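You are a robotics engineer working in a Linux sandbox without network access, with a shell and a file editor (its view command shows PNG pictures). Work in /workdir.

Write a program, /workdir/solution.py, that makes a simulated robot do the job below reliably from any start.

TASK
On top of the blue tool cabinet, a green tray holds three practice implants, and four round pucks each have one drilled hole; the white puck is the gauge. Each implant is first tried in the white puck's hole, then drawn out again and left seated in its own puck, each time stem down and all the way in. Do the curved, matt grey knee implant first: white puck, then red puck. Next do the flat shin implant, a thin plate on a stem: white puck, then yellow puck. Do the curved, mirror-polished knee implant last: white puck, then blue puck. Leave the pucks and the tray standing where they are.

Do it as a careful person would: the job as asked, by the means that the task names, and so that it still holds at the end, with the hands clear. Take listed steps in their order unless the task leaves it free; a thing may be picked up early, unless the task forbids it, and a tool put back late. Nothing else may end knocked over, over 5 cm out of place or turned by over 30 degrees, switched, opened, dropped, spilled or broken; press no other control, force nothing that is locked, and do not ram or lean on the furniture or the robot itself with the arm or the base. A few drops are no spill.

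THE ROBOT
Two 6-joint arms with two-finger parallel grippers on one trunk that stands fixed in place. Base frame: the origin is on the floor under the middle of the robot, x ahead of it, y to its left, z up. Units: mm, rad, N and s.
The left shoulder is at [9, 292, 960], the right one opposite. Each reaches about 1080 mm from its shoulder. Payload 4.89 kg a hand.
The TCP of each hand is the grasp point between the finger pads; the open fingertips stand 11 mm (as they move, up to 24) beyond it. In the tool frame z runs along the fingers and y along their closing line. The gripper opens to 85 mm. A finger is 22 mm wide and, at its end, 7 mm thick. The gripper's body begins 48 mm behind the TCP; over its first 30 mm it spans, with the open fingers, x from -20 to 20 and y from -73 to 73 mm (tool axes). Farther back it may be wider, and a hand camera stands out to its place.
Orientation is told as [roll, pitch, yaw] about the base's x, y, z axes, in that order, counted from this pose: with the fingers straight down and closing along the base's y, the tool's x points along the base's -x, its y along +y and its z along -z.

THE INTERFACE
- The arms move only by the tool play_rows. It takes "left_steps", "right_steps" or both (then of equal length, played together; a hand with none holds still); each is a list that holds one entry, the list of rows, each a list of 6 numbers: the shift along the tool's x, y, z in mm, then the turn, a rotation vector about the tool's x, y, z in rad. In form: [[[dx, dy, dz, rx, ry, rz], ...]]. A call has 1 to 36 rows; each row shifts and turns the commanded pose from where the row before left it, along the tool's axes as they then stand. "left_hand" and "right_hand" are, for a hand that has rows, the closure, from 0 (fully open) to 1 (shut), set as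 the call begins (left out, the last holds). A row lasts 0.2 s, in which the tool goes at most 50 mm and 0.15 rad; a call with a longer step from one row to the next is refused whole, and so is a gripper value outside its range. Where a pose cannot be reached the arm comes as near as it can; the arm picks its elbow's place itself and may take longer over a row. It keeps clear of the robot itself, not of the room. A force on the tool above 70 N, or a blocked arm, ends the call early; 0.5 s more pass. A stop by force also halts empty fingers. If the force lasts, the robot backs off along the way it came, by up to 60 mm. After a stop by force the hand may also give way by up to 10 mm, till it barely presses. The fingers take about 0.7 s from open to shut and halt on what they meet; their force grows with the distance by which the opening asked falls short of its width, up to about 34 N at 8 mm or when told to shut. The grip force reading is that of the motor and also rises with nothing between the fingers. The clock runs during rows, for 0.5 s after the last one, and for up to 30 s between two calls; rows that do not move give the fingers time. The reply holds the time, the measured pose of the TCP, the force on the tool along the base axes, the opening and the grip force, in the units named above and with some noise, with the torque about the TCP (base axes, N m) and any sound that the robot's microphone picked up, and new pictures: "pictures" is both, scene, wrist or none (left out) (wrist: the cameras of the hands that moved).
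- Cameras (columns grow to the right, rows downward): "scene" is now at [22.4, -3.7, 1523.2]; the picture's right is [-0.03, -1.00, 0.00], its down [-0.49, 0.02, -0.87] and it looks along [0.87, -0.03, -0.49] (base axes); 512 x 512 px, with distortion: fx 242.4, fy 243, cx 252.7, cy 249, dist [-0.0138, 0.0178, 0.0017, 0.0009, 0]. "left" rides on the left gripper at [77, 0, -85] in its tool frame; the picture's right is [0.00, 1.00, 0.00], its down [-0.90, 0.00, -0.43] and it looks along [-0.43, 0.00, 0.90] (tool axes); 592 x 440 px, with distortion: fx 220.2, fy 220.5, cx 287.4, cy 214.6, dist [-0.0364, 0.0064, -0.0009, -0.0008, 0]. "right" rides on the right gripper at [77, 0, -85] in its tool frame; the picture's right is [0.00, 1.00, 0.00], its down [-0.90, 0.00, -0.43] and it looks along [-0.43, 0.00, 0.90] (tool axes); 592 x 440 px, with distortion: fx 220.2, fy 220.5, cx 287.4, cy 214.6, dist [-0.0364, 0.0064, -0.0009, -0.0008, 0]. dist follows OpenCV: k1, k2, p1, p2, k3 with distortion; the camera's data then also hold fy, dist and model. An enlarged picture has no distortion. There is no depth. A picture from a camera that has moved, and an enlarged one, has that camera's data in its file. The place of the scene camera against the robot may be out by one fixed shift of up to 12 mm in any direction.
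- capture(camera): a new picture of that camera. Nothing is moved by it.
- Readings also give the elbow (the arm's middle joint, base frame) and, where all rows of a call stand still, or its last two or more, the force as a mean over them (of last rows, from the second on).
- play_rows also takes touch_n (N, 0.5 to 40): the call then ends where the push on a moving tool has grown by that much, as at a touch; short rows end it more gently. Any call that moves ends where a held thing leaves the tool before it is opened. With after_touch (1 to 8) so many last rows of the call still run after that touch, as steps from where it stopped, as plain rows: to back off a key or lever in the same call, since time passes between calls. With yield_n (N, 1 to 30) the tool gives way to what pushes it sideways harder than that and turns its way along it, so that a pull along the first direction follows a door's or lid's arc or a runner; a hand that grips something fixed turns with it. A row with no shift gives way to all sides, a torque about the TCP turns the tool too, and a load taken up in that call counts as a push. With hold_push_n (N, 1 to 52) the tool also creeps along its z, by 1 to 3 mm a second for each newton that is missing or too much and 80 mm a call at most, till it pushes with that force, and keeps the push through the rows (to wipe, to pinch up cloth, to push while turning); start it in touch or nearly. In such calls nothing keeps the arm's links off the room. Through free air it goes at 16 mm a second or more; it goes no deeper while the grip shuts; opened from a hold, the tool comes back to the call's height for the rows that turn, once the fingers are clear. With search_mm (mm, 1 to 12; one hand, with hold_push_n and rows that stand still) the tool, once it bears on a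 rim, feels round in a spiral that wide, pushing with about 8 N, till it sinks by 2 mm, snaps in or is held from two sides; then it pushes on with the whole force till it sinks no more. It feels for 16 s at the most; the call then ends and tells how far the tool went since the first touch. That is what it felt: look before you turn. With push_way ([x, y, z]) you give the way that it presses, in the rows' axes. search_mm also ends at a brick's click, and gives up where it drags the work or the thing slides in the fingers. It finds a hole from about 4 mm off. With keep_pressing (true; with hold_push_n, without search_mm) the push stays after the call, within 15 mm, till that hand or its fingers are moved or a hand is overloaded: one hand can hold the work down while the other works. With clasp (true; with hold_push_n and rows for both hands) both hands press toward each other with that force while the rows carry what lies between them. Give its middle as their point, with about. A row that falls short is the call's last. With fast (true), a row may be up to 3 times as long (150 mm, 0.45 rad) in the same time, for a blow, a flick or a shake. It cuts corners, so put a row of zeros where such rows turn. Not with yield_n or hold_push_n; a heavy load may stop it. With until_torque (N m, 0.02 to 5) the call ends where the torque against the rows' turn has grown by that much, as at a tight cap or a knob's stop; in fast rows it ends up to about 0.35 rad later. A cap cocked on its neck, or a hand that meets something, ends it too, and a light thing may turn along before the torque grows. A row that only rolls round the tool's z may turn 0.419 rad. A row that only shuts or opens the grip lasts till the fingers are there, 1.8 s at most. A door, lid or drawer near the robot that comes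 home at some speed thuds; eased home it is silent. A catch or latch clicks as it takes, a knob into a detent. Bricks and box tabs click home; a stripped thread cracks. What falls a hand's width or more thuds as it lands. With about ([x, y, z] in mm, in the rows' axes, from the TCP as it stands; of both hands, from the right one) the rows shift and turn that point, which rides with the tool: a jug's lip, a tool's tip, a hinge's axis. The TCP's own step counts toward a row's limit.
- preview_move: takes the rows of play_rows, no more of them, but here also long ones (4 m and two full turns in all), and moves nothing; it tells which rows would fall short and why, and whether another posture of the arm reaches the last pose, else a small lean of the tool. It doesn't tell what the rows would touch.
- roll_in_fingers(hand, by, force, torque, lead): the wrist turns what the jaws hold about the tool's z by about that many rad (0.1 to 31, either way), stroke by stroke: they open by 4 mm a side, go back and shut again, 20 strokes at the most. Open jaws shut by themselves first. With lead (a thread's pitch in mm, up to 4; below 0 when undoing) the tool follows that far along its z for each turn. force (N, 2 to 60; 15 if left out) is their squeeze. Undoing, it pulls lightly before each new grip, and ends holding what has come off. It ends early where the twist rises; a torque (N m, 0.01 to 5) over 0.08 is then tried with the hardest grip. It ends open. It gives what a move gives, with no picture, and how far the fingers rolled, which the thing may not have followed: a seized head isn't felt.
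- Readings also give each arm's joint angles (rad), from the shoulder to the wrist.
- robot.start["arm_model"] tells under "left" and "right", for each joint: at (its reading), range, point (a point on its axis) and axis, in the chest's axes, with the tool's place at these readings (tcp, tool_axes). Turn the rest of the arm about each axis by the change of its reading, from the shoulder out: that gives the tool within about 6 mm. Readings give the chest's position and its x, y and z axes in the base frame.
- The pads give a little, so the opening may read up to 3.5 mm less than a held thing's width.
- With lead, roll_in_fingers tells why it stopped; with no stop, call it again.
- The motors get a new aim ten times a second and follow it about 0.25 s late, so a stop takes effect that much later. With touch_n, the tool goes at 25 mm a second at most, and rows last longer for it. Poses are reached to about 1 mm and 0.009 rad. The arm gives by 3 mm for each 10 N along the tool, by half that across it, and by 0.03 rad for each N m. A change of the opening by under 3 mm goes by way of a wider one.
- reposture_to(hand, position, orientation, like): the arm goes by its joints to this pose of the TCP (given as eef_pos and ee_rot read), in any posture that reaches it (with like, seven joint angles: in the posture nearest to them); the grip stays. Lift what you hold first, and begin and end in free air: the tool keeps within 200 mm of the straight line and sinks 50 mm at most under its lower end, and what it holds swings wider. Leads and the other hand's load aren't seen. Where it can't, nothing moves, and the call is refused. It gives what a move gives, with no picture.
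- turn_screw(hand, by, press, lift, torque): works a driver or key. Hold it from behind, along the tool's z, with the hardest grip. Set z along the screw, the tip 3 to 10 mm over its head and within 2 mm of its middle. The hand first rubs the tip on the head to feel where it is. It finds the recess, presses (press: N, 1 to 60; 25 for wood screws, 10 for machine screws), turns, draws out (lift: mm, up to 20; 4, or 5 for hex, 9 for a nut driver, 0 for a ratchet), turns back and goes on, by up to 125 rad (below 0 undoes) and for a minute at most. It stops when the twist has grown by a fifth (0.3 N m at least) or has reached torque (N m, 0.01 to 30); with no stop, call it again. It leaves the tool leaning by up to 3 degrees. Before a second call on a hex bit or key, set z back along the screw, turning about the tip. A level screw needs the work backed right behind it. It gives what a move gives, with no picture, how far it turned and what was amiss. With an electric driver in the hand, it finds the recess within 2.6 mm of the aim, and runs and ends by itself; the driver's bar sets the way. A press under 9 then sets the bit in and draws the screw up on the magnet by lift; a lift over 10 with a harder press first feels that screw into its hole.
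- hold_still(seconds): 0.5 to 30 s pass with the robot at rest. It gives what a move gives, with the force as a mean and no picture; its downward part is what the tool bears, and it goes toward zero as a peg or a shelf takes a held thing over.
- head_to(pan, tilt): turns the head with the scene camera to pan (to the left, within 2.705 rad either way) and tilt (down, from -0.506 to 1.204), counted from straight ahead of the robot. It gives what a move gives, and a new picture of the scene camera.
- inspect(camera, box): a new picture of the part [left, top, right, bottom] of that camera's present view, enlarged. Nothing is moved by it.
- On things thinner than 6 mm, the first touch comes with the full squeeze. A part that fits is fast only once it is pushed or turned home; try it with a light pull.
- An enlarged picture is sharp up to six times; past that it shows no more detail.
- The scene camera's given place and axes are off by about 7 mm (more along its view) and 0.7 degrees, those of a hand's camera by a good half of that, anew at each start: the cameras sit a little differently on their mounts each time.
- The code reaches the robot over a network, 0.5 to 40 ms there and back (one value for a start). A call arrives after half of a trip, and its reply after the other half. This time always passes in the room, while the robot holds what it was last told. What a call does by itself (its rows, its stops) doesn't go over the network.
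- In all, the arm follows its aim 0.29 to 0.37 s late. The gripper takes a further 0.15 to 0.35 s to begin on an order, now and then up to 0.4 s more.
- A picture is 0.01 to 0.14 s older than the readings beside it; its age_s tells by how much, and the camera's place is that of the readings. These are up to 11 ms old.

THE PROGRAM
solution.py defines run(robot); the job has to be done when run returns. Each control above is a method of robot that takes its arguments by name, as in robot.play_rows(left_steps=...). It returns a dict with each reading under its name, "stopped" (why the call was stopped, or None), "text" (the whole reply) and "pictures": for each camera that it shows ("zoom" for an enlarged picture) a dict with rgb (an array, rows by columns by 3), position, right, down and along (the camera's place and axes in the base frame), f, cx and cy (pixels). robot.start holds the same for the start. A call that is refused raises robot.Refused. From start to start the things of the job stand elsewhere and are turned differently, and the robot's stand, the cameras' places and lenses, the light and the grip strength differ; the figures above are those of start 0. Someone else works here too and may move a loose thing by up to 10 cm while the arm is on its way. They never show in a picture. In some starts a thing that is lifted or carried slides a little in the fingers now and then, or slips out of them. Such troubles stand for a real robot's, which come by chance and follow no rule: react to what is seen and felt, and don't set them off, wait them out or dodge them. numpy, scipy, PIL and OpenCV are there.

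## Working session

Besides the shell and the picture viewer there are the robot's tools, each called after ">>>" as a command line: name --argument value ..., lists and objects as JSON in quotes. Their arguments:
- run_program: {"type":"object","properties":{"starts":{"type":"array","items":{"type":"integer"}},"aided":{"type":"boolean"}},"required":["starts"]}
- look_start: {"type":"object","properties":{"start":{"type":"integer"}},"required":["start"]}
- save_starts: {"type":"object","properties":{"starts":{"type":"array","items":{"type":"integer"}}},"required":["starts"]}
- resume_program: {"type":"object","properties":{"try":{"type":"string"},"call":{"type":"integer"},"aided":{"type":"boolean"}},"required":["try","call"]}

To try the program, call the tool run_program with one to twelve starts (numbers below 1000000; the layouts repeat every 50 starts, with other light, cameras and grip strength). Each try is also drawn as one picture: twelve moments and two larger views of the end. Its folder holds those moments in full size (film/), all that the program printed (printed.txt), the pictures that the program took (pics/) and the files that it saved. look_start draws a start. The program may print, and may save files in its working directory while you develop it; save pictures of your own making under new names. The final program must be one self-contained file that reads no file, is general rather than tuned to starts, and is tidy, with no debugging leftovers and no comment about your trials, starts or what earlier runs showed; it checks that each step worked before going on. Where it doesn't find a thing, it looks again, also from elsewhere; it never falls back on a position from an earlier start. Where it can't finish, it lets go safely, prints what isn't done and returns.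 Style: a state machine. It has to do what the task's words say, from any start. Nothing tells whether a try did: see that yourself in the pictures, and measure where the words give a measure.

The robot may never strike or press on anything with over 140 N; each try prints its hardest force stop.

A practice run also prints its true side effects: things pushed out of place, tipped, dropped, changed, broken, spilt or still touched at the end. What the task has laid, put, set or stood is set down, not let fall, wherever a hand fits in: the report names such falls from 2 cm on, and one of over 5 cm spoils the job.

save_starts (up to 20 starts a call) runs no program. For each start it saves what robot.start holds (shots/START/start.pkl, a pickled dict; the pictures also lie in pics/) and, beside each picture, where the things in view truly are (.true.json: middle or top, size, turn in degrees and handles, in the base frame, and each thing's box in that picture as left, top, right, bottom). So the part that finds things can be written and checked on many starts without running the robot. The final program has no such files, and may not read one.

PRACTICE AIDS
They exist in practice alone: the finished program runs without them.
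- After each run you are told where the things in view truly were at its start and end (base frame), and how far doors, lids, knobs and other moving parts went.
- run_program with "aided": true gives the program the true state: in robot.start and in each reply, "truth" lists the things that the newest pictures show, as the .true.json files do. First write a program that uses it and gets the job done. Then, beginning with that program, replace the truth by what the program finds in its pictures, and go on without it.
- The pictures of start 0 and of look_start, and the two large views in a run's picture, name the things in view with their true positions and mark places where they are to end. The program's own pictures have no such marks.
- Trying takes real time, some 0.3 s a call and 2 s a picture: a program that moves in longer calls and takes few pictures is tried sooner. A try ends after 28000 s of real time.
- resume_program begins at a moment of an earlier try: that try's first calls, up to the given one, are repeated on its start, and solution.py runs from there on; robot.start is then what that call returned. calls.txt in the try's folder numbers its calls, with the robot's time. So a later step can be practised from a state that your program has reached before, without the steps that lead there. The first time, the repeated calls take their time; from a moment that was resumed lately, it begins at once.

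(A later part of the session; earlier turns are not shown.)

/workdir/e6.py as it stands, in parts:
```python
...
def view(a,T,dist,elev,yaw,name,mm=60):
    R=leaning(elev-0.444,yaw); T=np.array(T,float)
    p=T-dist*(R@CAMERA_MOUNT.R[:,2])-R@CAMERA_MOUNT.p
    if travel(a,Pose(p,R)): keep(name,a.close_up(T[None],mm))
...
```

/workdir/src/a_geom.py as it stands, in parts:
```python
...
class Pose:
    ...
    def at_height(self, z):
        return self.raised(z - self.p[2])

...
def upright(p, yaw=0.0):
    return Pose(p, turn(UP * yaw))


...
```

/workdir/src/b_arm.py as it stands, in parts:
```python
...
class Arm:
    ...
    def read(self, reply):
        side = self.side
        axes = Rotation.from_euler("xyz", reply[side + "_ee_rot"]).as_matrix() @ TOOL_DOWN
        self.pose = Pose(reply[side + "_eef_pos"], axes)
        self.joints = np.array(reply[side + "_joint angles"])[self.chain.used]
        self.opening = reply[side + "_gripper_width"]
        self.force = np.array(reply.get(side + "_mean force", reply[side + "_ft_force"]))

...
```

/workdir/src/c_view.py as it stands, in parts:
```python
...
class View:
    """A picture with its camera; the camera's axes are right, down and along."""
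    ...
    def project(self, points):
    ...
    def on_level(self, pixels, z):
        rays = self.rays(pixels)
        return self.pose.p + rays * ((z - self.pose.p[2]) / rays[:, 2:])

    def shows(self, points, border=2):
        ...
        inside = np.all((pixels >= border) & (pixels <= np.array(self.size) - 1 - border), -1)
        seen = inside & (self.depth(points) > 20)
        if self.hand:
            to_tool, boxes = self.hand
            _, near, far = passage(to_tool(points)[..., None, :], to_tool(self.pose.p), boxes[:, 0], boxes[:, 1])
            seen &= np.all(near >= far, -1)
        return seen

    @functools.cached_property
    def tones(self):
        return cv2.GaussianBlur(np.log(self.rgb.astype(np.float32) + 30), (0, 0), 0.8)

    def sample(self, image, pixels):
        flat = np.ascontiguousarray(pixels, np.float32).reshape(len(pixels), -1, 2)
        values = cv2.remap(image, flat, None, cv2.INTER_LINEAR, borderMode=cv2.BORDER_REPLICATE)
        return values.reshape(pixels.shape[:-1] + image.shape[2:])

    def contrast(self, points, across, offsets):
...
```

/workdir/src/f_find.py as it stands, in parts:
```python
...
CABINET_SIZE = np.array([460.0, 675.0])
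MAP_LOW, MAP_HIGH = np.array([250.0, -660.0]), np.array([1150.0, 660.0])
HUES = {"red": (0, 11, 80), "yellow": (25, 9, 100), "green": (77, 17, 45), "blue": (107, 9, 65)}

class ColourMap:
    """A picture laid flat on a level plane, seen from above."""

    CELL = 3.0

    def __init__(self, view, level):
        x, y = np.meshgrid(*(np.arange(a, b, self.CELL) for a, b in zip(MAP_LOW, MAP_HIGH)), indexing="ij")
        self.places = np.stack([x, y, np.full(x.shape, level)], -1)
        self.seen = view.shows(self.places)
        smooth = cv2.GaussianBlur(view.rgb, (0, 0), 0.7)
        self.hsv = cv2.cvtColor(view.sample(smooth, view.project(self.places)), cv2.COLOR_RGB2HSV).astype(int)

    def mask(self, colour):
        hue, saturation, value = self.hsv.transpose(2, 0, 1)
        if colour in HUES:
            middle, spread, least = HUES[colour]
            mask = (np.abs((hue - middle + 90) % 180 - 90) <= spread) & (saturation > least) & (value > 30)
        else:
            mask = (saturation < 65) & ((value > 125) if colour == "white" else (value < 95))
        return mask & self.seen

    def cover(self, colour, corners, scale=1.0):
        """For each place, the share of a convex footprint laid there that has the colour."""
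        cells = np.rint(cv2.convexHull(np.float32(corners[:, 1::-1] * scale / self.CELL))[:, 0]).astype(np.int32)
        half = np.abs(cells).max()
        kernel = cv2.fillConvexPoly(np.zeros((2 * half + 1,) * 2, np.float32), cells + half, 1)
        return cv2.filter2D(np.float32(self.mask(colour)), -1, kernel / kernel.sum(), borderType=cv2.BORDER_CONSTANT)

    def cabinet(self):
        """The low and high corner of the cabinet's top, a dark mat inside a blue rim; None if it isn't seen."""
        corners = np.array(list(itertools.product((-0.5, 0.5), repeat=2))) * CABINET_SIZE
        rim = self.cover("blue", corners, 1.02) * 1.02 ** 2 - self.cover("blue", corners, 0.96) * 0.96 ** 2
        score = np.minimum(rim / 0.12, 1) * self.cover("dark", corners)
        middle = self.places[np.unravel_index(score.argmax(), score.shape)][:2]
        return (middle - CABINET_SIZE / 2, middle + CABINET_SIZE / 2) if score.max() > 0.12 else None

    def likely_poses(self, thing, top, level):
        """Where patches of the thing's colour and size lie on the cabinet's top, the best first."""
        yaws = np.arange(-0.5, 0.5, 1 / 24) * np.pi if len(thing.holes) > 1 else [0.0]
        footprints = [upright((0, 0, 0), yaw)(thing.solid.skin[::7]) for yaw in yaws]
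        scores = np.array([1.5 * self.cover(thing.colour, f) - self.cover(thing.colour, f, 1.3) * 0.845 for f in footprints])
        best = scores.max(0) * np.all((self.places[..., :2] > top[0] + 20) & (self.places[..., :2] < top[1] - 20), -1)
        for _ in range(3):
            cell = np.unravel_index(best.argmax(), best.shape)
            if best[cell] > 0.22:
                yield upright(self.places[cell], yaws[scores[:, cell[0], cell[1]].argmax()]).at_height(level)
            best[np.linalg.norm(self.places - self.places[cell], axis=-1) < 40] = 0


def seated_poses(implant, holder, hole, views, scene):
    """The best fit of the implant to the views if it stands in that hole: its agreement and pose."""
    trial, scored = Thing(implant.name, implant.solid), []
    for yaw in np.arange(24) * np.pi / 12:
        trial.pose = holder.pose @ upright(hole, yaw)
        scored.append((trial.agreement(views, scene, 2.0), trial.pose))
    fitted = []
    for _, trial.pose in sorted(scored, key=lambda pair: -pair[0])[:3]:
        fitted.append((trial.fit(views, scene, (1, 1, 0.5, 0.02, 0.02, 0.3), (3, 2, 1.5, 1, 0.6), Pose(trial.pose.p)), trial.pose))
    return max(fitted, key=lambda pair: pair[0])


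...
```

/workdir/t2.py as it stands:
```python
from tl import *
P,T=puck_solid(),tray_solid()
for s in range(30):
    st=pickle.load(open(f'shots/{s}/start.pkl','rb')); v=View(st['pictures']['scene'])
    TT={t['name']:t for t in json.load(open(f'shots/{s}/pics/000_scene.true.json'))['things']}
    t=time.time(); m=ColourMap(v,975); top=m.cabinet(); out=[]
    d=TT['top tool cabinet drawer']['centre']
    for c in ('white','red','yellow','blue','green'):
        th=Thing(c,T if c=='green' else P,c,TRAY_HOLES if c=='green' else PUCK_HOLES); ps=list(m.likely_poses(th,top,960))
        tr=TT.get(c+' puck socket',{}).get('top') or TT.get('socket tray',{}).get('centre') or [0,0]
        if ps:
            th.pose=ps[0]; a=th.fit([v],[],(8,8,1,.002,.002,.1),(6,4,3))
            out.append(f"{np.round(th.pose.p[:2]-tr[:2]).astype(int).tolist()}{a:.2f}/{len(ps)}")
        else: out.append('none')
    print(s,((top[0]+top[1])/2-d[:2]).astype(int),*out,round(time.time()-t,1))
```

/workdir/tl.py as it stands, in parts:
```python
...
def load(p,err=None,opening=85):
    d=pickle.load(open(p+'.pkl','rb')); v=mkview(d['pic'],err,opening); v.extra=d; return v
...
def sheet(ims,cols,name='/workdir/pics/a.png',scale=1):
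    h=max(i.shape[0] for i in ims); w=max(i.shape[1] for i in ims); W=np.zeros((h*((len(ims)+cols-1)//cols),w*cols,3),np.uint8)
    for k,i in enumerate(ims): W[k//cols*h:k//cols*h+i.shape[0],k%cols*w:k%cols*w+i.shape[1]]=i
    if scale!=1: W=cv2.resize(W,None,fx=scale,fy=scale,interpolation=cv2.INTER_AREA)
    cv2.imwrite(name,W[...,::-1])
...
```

```bash
cd /workdir && sed -i "s/d=TT\['top tool cabinet drawer'\]\['centre'\]/d=TT.get('top tool cabinet drawer',{}).get('centre',[0,0])/" t2.py && python t2.py
```

```text
0 [736  39] [27, -5]0.83/3 [38, -14]0.69/3 [24, -10]0.46/3 [12, -11]0.43/3 [8, -7]0.48/3 1.3
1 [80 17] [-1, 4]0.84/3 [-3, 6]0.66/3 [-21, 7]0.57/3 [-21, 12]0.45/3 [-8, 6]0.55/3 1.3
2 [81  1] [3, 15]0.84/3 [23, 17]0.63/3 [-23, 12]0.38/3 [-13, 9]0.42/3 [-5, 17]0.59/3 1.2
3 [108  11] [15, 15]0.83/3 [11, 12]0.55/3 [5, 13]0.40/3 [25, 17]0.73/3 [9, 10]0.64/3 1.4
4 [68 38] [-10, 21]0.86/3 [-13, 25]0.73/3 [-23, 21]0.55/3 [-14, 17]0.55/3 [-18, 22]0.63/3 1.4
5 [775  -9] [26, -2]0.78/3 [10, -8]0.50/3 [31, -6]0.78/3 [-2, -14]0.45/3 [-13, -1]0.65/3 1.4
6 [ 77 -12] [-5, -6]0.87/3 [-14, -6]0.63/3 [-23, -9]0.52/3 [-18, -11]0.45/3 [-15, -7]0.53/3 1.4
7 [126   8] [31, 10]0.79/3 [41, 0]0.68/3 [22, 8]0.52/3 [23, 10]0.49/3 [17, 9]0.58/3 1.3
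8 [700   3] [11, 9]0.84/3 [5, 10]0.69/3 [9, 9]0.77/3 [-9, 2]0.46/3 [678, -140]0.62/3 1.2
9 [104  14] [10, 19]0.74/3 [6, 12]0.48/3 [0, 13]0.42/3 [-2, 14]0.47/3 [-8, 18]0.40/3 1.2
10 [706   6] [2, 10]0.86/3 [-14, 9]0.45/3 [-13, 9]0.51/3 [-19, 6]0.40/3 [-8, 5]0.63/3 1.3
11 [100   5] [12, 6]0.86/3 [-7, 7]0.47/3 [-5, 5]0.52/3 [-3, 3]0.51/3 [6, 5]0.79/3 1.3
12 [86  6] [-2, 11]0.84/3 [-19, 14]0.48/3 [-17, 11]0.49/3 [-15, 9]0.43/3 [-16, 11]0.49/3 1.2
13 [99  3] [7, 4]0.84/3 [-13, 6]0.46/3 [-3, 3]0.51/3 [-2, 0]0.47/3 [3, 3]0.65/3 1.1
14 [673 -57] [20, -5]0.86/3 [23, -9]0.79/3 [13, -6]0.45/3 [26, -4]0.80/3 [14, -7]0.64/3 1.2
15 [92  0] [3, 4]0.84/3 [-7, 5]0.50/3 [-14, 2]0.53/3 [-14, 0]0.41/3 [-13, 6]0.49/3 1.2
16 [83 -4] [-3, -2]0.86/3 [-14, -2]0.43/3 [-4, -3]0.80/3 [-20, -5]0.46/3 [-8, -3]0.56/3 1.1
17 [694 -18] [0, -8]0.87/3 [-27, -1]0.48/3 [-1, -8]0.87/3 [-15, -14]0.47/3 [1, -6]0.65/3 1.2
18 [715   6] [12, 9]0.85/3 [-8, 8]0.55/3 [-14, 6]0.40/3 [-9, 2]0.48/3 [1, 8]0.65/3 1.3
19 [757  18] [13, 18]0.81/3 [8, 13]0.69/3 [-1, 13]0.47/3 [13, -9]0.40/3 [667, -180]0.63/3 1.3
20 [77  3] [-6, 7]0.85/3 [-25, 7]0.44/3 [-19, 5]0.54/3 [-18, 3]0.43/3 [-8, 6]0.66/3 1.2
21 [90  0] [4, -2]0.84/3 [2, -7]0.70/3 [-18, -5]0.55/3 [5, 15]0.46/3 [-7, -3]0.63/3 1.3
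22 [721  12] [14, 11]0.82/3 [4, 6]0.48/3 [0, 8]0.50/3 [26, 16]0.60/3 [7, 5]0.70/3 1.2
23 [93 -3] [4, -11]0.83/3 [2, -9]0.66/3 [-3, -9]0.69/3 [-361, -558]0.37/3 [-3, -7]0.58/3 1.2
24 [736  39] [30, 6]0.76/3 [23, -11]0.41/3 [25, -3]0.51/3 [20, 2]0.49/3 [18, 3]0.58/3 1.3
25 [736 -48] [31, 3]0.76/3 [11, 1]0.26/3 [15, 0]0.34/3 [18, 3]0.42/3 [16, -4]0.60/3 1.2
26 [105  -3] [13, 0]0.82/3 [28, -9]0.79/3 [-4, -4]0.44/3 [2, -2]0.52/3 [-12, -2]0.50/3 1.2
27 [92 29] [13, 18]0.83/3 [-7, 24]0.47/3 [-10, 19]0.36/3 [-9, 15]0.43/3 [1, 20]0.53/3 1.3
28 [80  0] [5, -10]0.83/3 [-21, -6]0.48/3 [1, -11]0.79/3 [3, -12]0.70/3 [-1, -9]0.67/3 1.3
29 [691 -69] [-4, -17]0.83/3 [-24, -15]0.35/3 [-20, -18]0.48/3 [-2, -17]0.75/3 [-9, -17]0.57/3 1.3
```

```bash
cd /workdir && python - <<'EOF'
s=open('/workdir/src/f_find.py').read()
s=s.replace("scores = np.array([1.5 * self.cover(thing.colour, f) - self.cover(thing.colour, f, 1.3) * 0.845 for f in footprints])","scores = np.array([2 * (self.cover(thing.colour, f) - self.cover(thing.colour, f, 1.41)) for f in footprints])")
s=s.replace("if best[cell] > 0.22:","if best[cell] > 0.3:").replace("    def mask(self, colour):","    @functools.cache\n    def mask(self, colour):")
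open('/workdir/src/f_find.py','w').write(s)
EOF
sed -i 's/(6,4,3))/(8,5,3))/; s/a=th.fit/p0=th.pose.p.copy(); a=th.fit/; s/{a:.2f}/{np.round(th.pose.p-p0)[:2].astype(int).tolist()}{a:.2f}/; s/range(30)/range(0,30,2)/' t2.py; python t2.py
```

```text
0 [736  39] [27, -5][-3, 0]0.84/3 [39, -14][22, -5]0.69/2 [38, -8][23, 0]0.84/2 [13, -11][2, 1]0.42/3 [22, -52][0, 1]0.37/3 1.1
2 [81  1] [3, 15][3, 2]0.85/3 [11, 18][-7, -2]0.71/2 [-19, 13][4, -1]0.41/2 [1, 14][16, 1]0.65/3 [-4, 17][3, -2]0.60/3 1.2
4 [68 38] [-10, 21][1, 0]0.86/2 [-13, 25][-4, 2]0.73/2 [-11, 22][18, 0]0.77/2 [-9, 21][15, 7]0.73/3 [-17, 22][6, -3]0.63/3 1.1
6 [ 77 -12] [-5, -6][-2, -1]0.87/2 [-7, -8][21, -6]0.80/2 [-6, -7][21, 0]0.88/2 [-5, -7][20, 6]0.80/3 [-11, -7][6, -3]0.60/3 1.3
8 [700   3] [10, 9][-4, -2]0.84/3 [5, 9][11, -11]0.70/2 [10, 10][24, 2]0.77/2 [-9, 2][2, 0]0.46/3 [677, -140][7, -2]0.61/3 1.1
10 [706   6] [2, 10][-3, 1]0.86/3 [-14, 9][2, -3]0.46/2 [-8, 9][6, -2]0.48/2 [-17, 6][2, -2]0.42/3 [-9, 6][7, -3]0.62/3 1.2
12 [86  6] [-2, 11][-1, 0]0.84/2 [-19, 14][2, 1]0.48/2 [-16, 10][3, -2]0.49/2 [-15, 9][5, 1]0.42/3 [-13, 10][4, -4]0.47/3 1.1
14 [673 -57] [20, -5][-2, -1]0.86/2 [24, -9][23, -7]0.80/2 [26, -6][26, -2]0.84/2 [26, -4][21, 1]0.81/2 [20, -8][8, -1]0.71/3 1.1
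16 [83 -4] [-3, -2][-2, -2]0.86/2 [1, -6][21, -6]0.86/2 [0, -3][21, -2]0.88/2 [-13, -4][7, 1]0.44/3 [-8, -3][6, -3]0.57/3 1.1
18 [715   6] [12, 9][1, 0]0.85/3 [-7, 8][-1, -3]0.55/2 [18, 7][23, -2]0.81/2 [-9, 2][-4, -3]0.48/3 [1, 8][6, -1]0.65/3 1.1
20 [77  3] [-6, 7][-1, -3]0.85/2 [-7, 4][20, -3]0.82/2 [-5, 6][20, 0]0.88/2 [-14, 4][8, 1]0.43/3 [-9, 5][4, -4]0.68/3 1.1
22 [721  12] [14, 11][-4, -1]0.82/3 [4, 6][8, -5]0.48/2 [0, 8][5, -3]0.51/2 [26, 16][19, 2]0.59/1 [7, 5][2, 1]0.71/3 1.0
24 [736  39] [30, 6][-1, 0]0.76/3 [25, -11][6, -2]0.42/2 [39, -1][22, 2]0.82/2 [19, 2][4, 1]0.49/3 [18, 3][3, 2]0.59/3 1.2
26 [105  -3] [13, 0][-3, -2]0.82/3 [29, -9][-10, 4]0.77/2 [-3, -4][2, -1]0.44/2 [2, -2][2, 1]0.52/3 [-12, 1][3, 1]0.39/3 1.1
28 [80  0] [5, -10][-1, -2]0.83/2 [-21, -6][-1, -2]0.47/2 [1, -11][20, -1]0.81/2 [5, -11][19, 3]0.70/3 [-2, -9][4, -3]0.67/3 1.0
```

```bash
cd /workdir && cat > t3.py <<'EOF'
from tl import *
ims=[]
for s in (0,4,8,22,23,26):
    st=pickle.load(open(f'shots/{s}/start.pkl','rb')); v=View(st['pictures']['scene']); m=ColourMap(v,975)
    im=np.zeros(m.seen.shape+(3,),np.uint8)
    for c,k in dict(dark=(60,60,60),white=(255,255,255),red=(255,0,0),yellow=(255,255,0),green=(0,200,0),blue=(0,80,255)).items(): im[m.mask(c)]=k
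    ims.append(im[::-1,::-1])
sheet(ims,3)
EOF
python t3.py
```

```text
(no output)
```

View /workdir/pics/a.png

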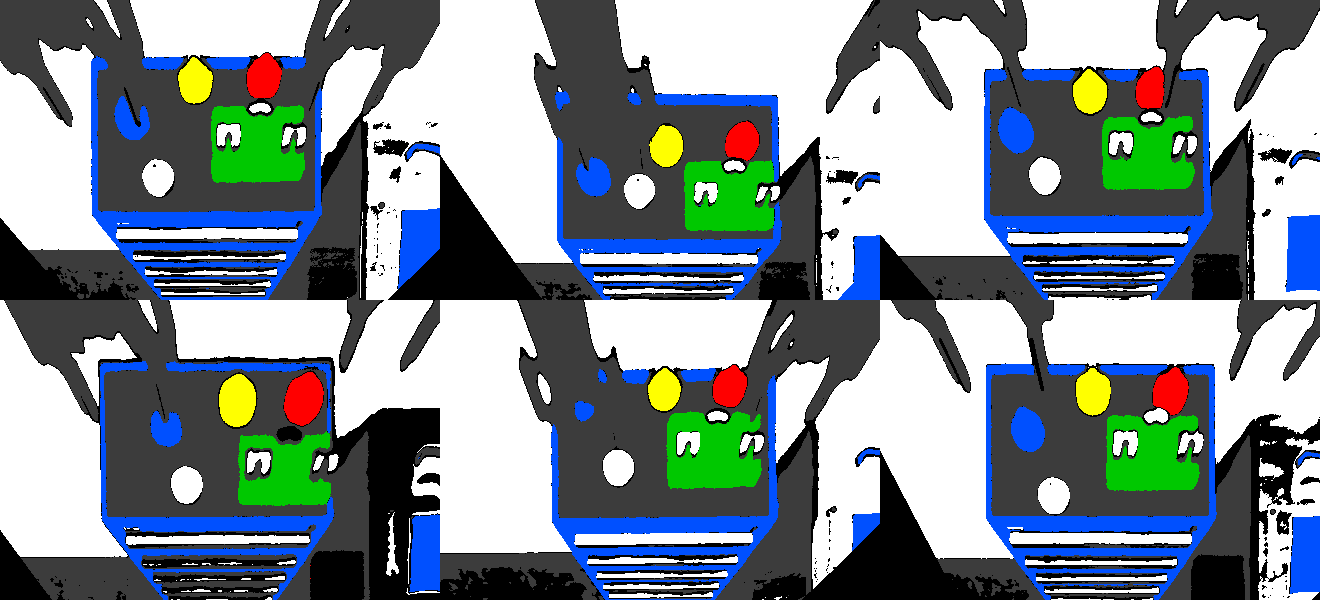

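```bash
cd /workdir && python - <<'EOF'
s=open('/workdir/src/f_find.py').read()
a=s.index('class ColourMap'); b=s.index('def seated_poses')
s=s[:a]+'''class ColourMap:
    """A picture laid flat on a plane a little over the mat, seen from above."""

    CELL = 3.0

    def __init__(self, view, level):
        self.view, self.level = view, level
        x, y = np.meshgrid(*(np.arange(a, b, self.CELL) for a, b in zip(MAP_LOW, MAP_HIGH)), indexing="ij")
        self.places = np.stack([x, y, np.full(x.shape, level + 15)], -1)
        flat = view.sample(cv2.GaussianBlur(view.rgb, (0, 0), 0.7), view.project(self.places))
        hue, saturation, value = cv2.cvtColor(flat, cv2.COLOR_RGB2HSV).astype(int).transpose(2, 0, 1)
        masks = {colour: (np.abs((hue - middle + 90) % 180 - 90) <= spread) & (saturation > least) & (value > 30)
                 for colour, (middle, spread, least) in HUES.items()}
        masks.update(white=(saturation < 65) & (value > 115), dark=(saturation < 65) & (value < 95))
        seen = view.shows(self.places)
        self.masks = {colour: np.float32(mask & seen) for colour, mask in masks.items()}

    def cover(self, colour, footprint, scale=1.0):
        """For each place, the share of a convex footprint, laid there and scaled, that has the colour."""
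        hull = cv2.convexHull(np.float32(footprint[:, 1::-1] / self.CELL))[:, 0]
        middle = (hull.min(0) + hull.max(0)) / 2
        cells = np.rint(np.clip(middle + (hull - middle) * scale, -140, 140)).astype(np.int32)
        half = np.abs(cells).max()
        kernel = cv2.fillConvexPoly(np.zeros((2 * half + 1,) * 2, np.float32), cells + half, 1)
        return cv2.filter2D(self.masks[colour], -1, kernel / kernel.sum(), borderType=cv2.BORDER_CONSTANT)

    def peak(self, score):
        return self.places[np.unravel_index(score.argmax(), score.shape)]

    def cabinet(self):
        """The low and high corner of the cabinet's top, a dark mat inside a blue rim; None if it isn't seen."""
        corners = np.array(list(itertools.product((-0.5, 0.5), repeat=2))) * CABINET_SIZE
        rim = self.cover("blue", corners, 1.02) * 1.02 ** 2 - self.cover("blue", corners, 0.96) * 0.96 ** 2
        score = np.minimum(rim / 0.12, 1) * self.cover("dark", corners)
        return self.peak(score)[:2] + corners[[0, 3]] if score.max() > 0.12 else None

    def likely_poses(self, thing, top):
        """Where patches of the thing's colour and size lie on the cabinet's top, the best first."""
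        def match(footprint):
            return 2 * (self.cover(thing.colour, footprint) - self.cover(thing.colour, footprint, 1.41))

        skin = thing.solid.skin[::7]
        rough = match(skin) * np.all((self.places[..., :2] > top[0] + 15) & (self.places[..., :2] < top[1] - 15), -1)
        for _ in range(3):
            if rough.max() < 0.25:
                return
            near, found = self.peak(rough), []
            around = np.linalg.norm(self.places - near, axis=-1) < thing.solid.radius
            for yaw in np.arange(-0.5, 0.5, 1 / 24) * np.pi if len(thing.holes) > 1 else [0.0]:
                pixels = self.view.project(upright(near, yaw).at_height(self.level)(skin))
                score = match(self.view.on_level(pixels, near[2]) - near) * around
                found.append((score.max(), upright(self.peak(score), yaw).at_height(self.level)))
            yield max(found, key=lambda pair: pair[0])[1]
            rough[around] = 0


'''+s[b:]
open('/workdir/src/f_find.py','w').write(s)
EOF
sed -i 's/ColourMap(v,975)/ColourMap(v,960)/; s/likely_poses(th,top,960)/likely_poses(th,top)/' t2.py; python t2.py
```

```text
0 [736  39] [27, -5][-3, -3]0.84/3 [40, -14][-1, 1]0.69/1 [39, -8][3, 0]0.84/1 [35, -3][6, 0]0.73/3 [28, -10][3, -2]0.72/1 1.3
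2 [81  1] [3, 15][-3, -1]0.85/3 [9, 18][-3, 1]0.70/1 [5, 18][7, 1]0.80/2 [5, 17][2, 1]0.69/3 [6, 15][1, -1]0.61/1 1.3
4 [68 38] [-10, 21][-2, 0]0.86/3 [-14, 25][-2, -1]0.73/1 [-11, 23][3, 1]0.77/1 [-8, 21][4, 1]0.72/3 [-9, 21][5, -4]0.74/1 1.3
6 [ 77 -12] [-5, -6][-2, -1]0.87/3 [-5, -8][5, -3]0.80/1 [-5, -7][4, 0]0.88/1 [-4, -6][6, 1]0.81/3 [-5, -7][3, -3]0.71/1 1.1
8 [700   3] [10, 9][-4, -2]0.84/3 [7, 9][1, -2]0.70/1 [10, 10][6, -1]0.77/1 [17, 13][7, 2]0.69/3 [687, -139][2, -1]0.64/1 1.2
10 [706   6] [2, 10][-3, -2]0.86/3 [11, 4][6, -2]0.80/2 [9, 8][2, 0]0.87/1 [6, 15][7, 1]0.77/3 [1, 5][2, -1]0.71/1 1.2
12 [86  6] [-2, 11][-4, -3]0.84/3 [5, 8][2, -2]0.82/2 [3, 11][1, -1]0.86/1 [2, 13][4, -1]0.77/3 [2, 10][7, -4]0.65/1 1.2
14 [673 -57] [20, -5][-2, -1]0.86/3 [27, -10][2, 1]0.80/1 [27, -6][6, 1]0.83/1 [27, -3][1, -1]0.81/3 [22, -8][1, 2]0.72/1 1.2
16 [83 -4] [-3, -2][-2, -2]0.86/3 [2, -6][1, 3]0.86/1 [1, -3][1, 1]0.88/1 [-1, -1][4, 1]0.82/3 [0, -3][2, -3]0.71/1 1.2
18 [715   6] [12, 9][-2, -3]0.85/3 [22, 3][7, -2]0.76/2 [19, 7][3, -2]0.82/2 [24, 12][11, 1]0.63/3 [11, 7][1, 1]0.69/1 1.4
20 [77  3] [-6, 7][-4, -3]0.85/3 [-6, 4][0, 0]0.83/1 [-5, 6][-1, 0]0.88/1 [-3, 8][1, -1]0.78/3 [-8, 6][-7, -3]0.69/1 1.3
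22 [721  12] [14, 11][-4, -1]0.82/3 [34, -1][17, -9]0.76/2 [29, 8][13, -3]0.82/2 [29, 17][10, 0]0.64/1 [11, 5][-6, 4]0.70/1 1.3
24 [736  39] [30, 6][-4, -3]0.76/3 [48, -14][5, 1]0.79/2 [42, 0][4, 0]0.85/2 [38, 11][2, 7]0.81/3 [31, -3][1, -1]0.63/1 1.3
26 [105  -3] [13, 0][-3, -2]0.82/3 [26, -9][2, 1]0.79/1 [22, -2][6, -2]0.87/1 [21, 4][0, 1]0.79/3 [15, -3][3, 0]0.70/1 1.4
28 [80  0] [5, -10][-4, -2]0.83/3 [1, -10][3, -3]0.73/1 [2, -11][3, -1]0.82/1 [6, -11][2, 0]0.71/3 [4, -9][-2, -3]0.65/1 1.3
```

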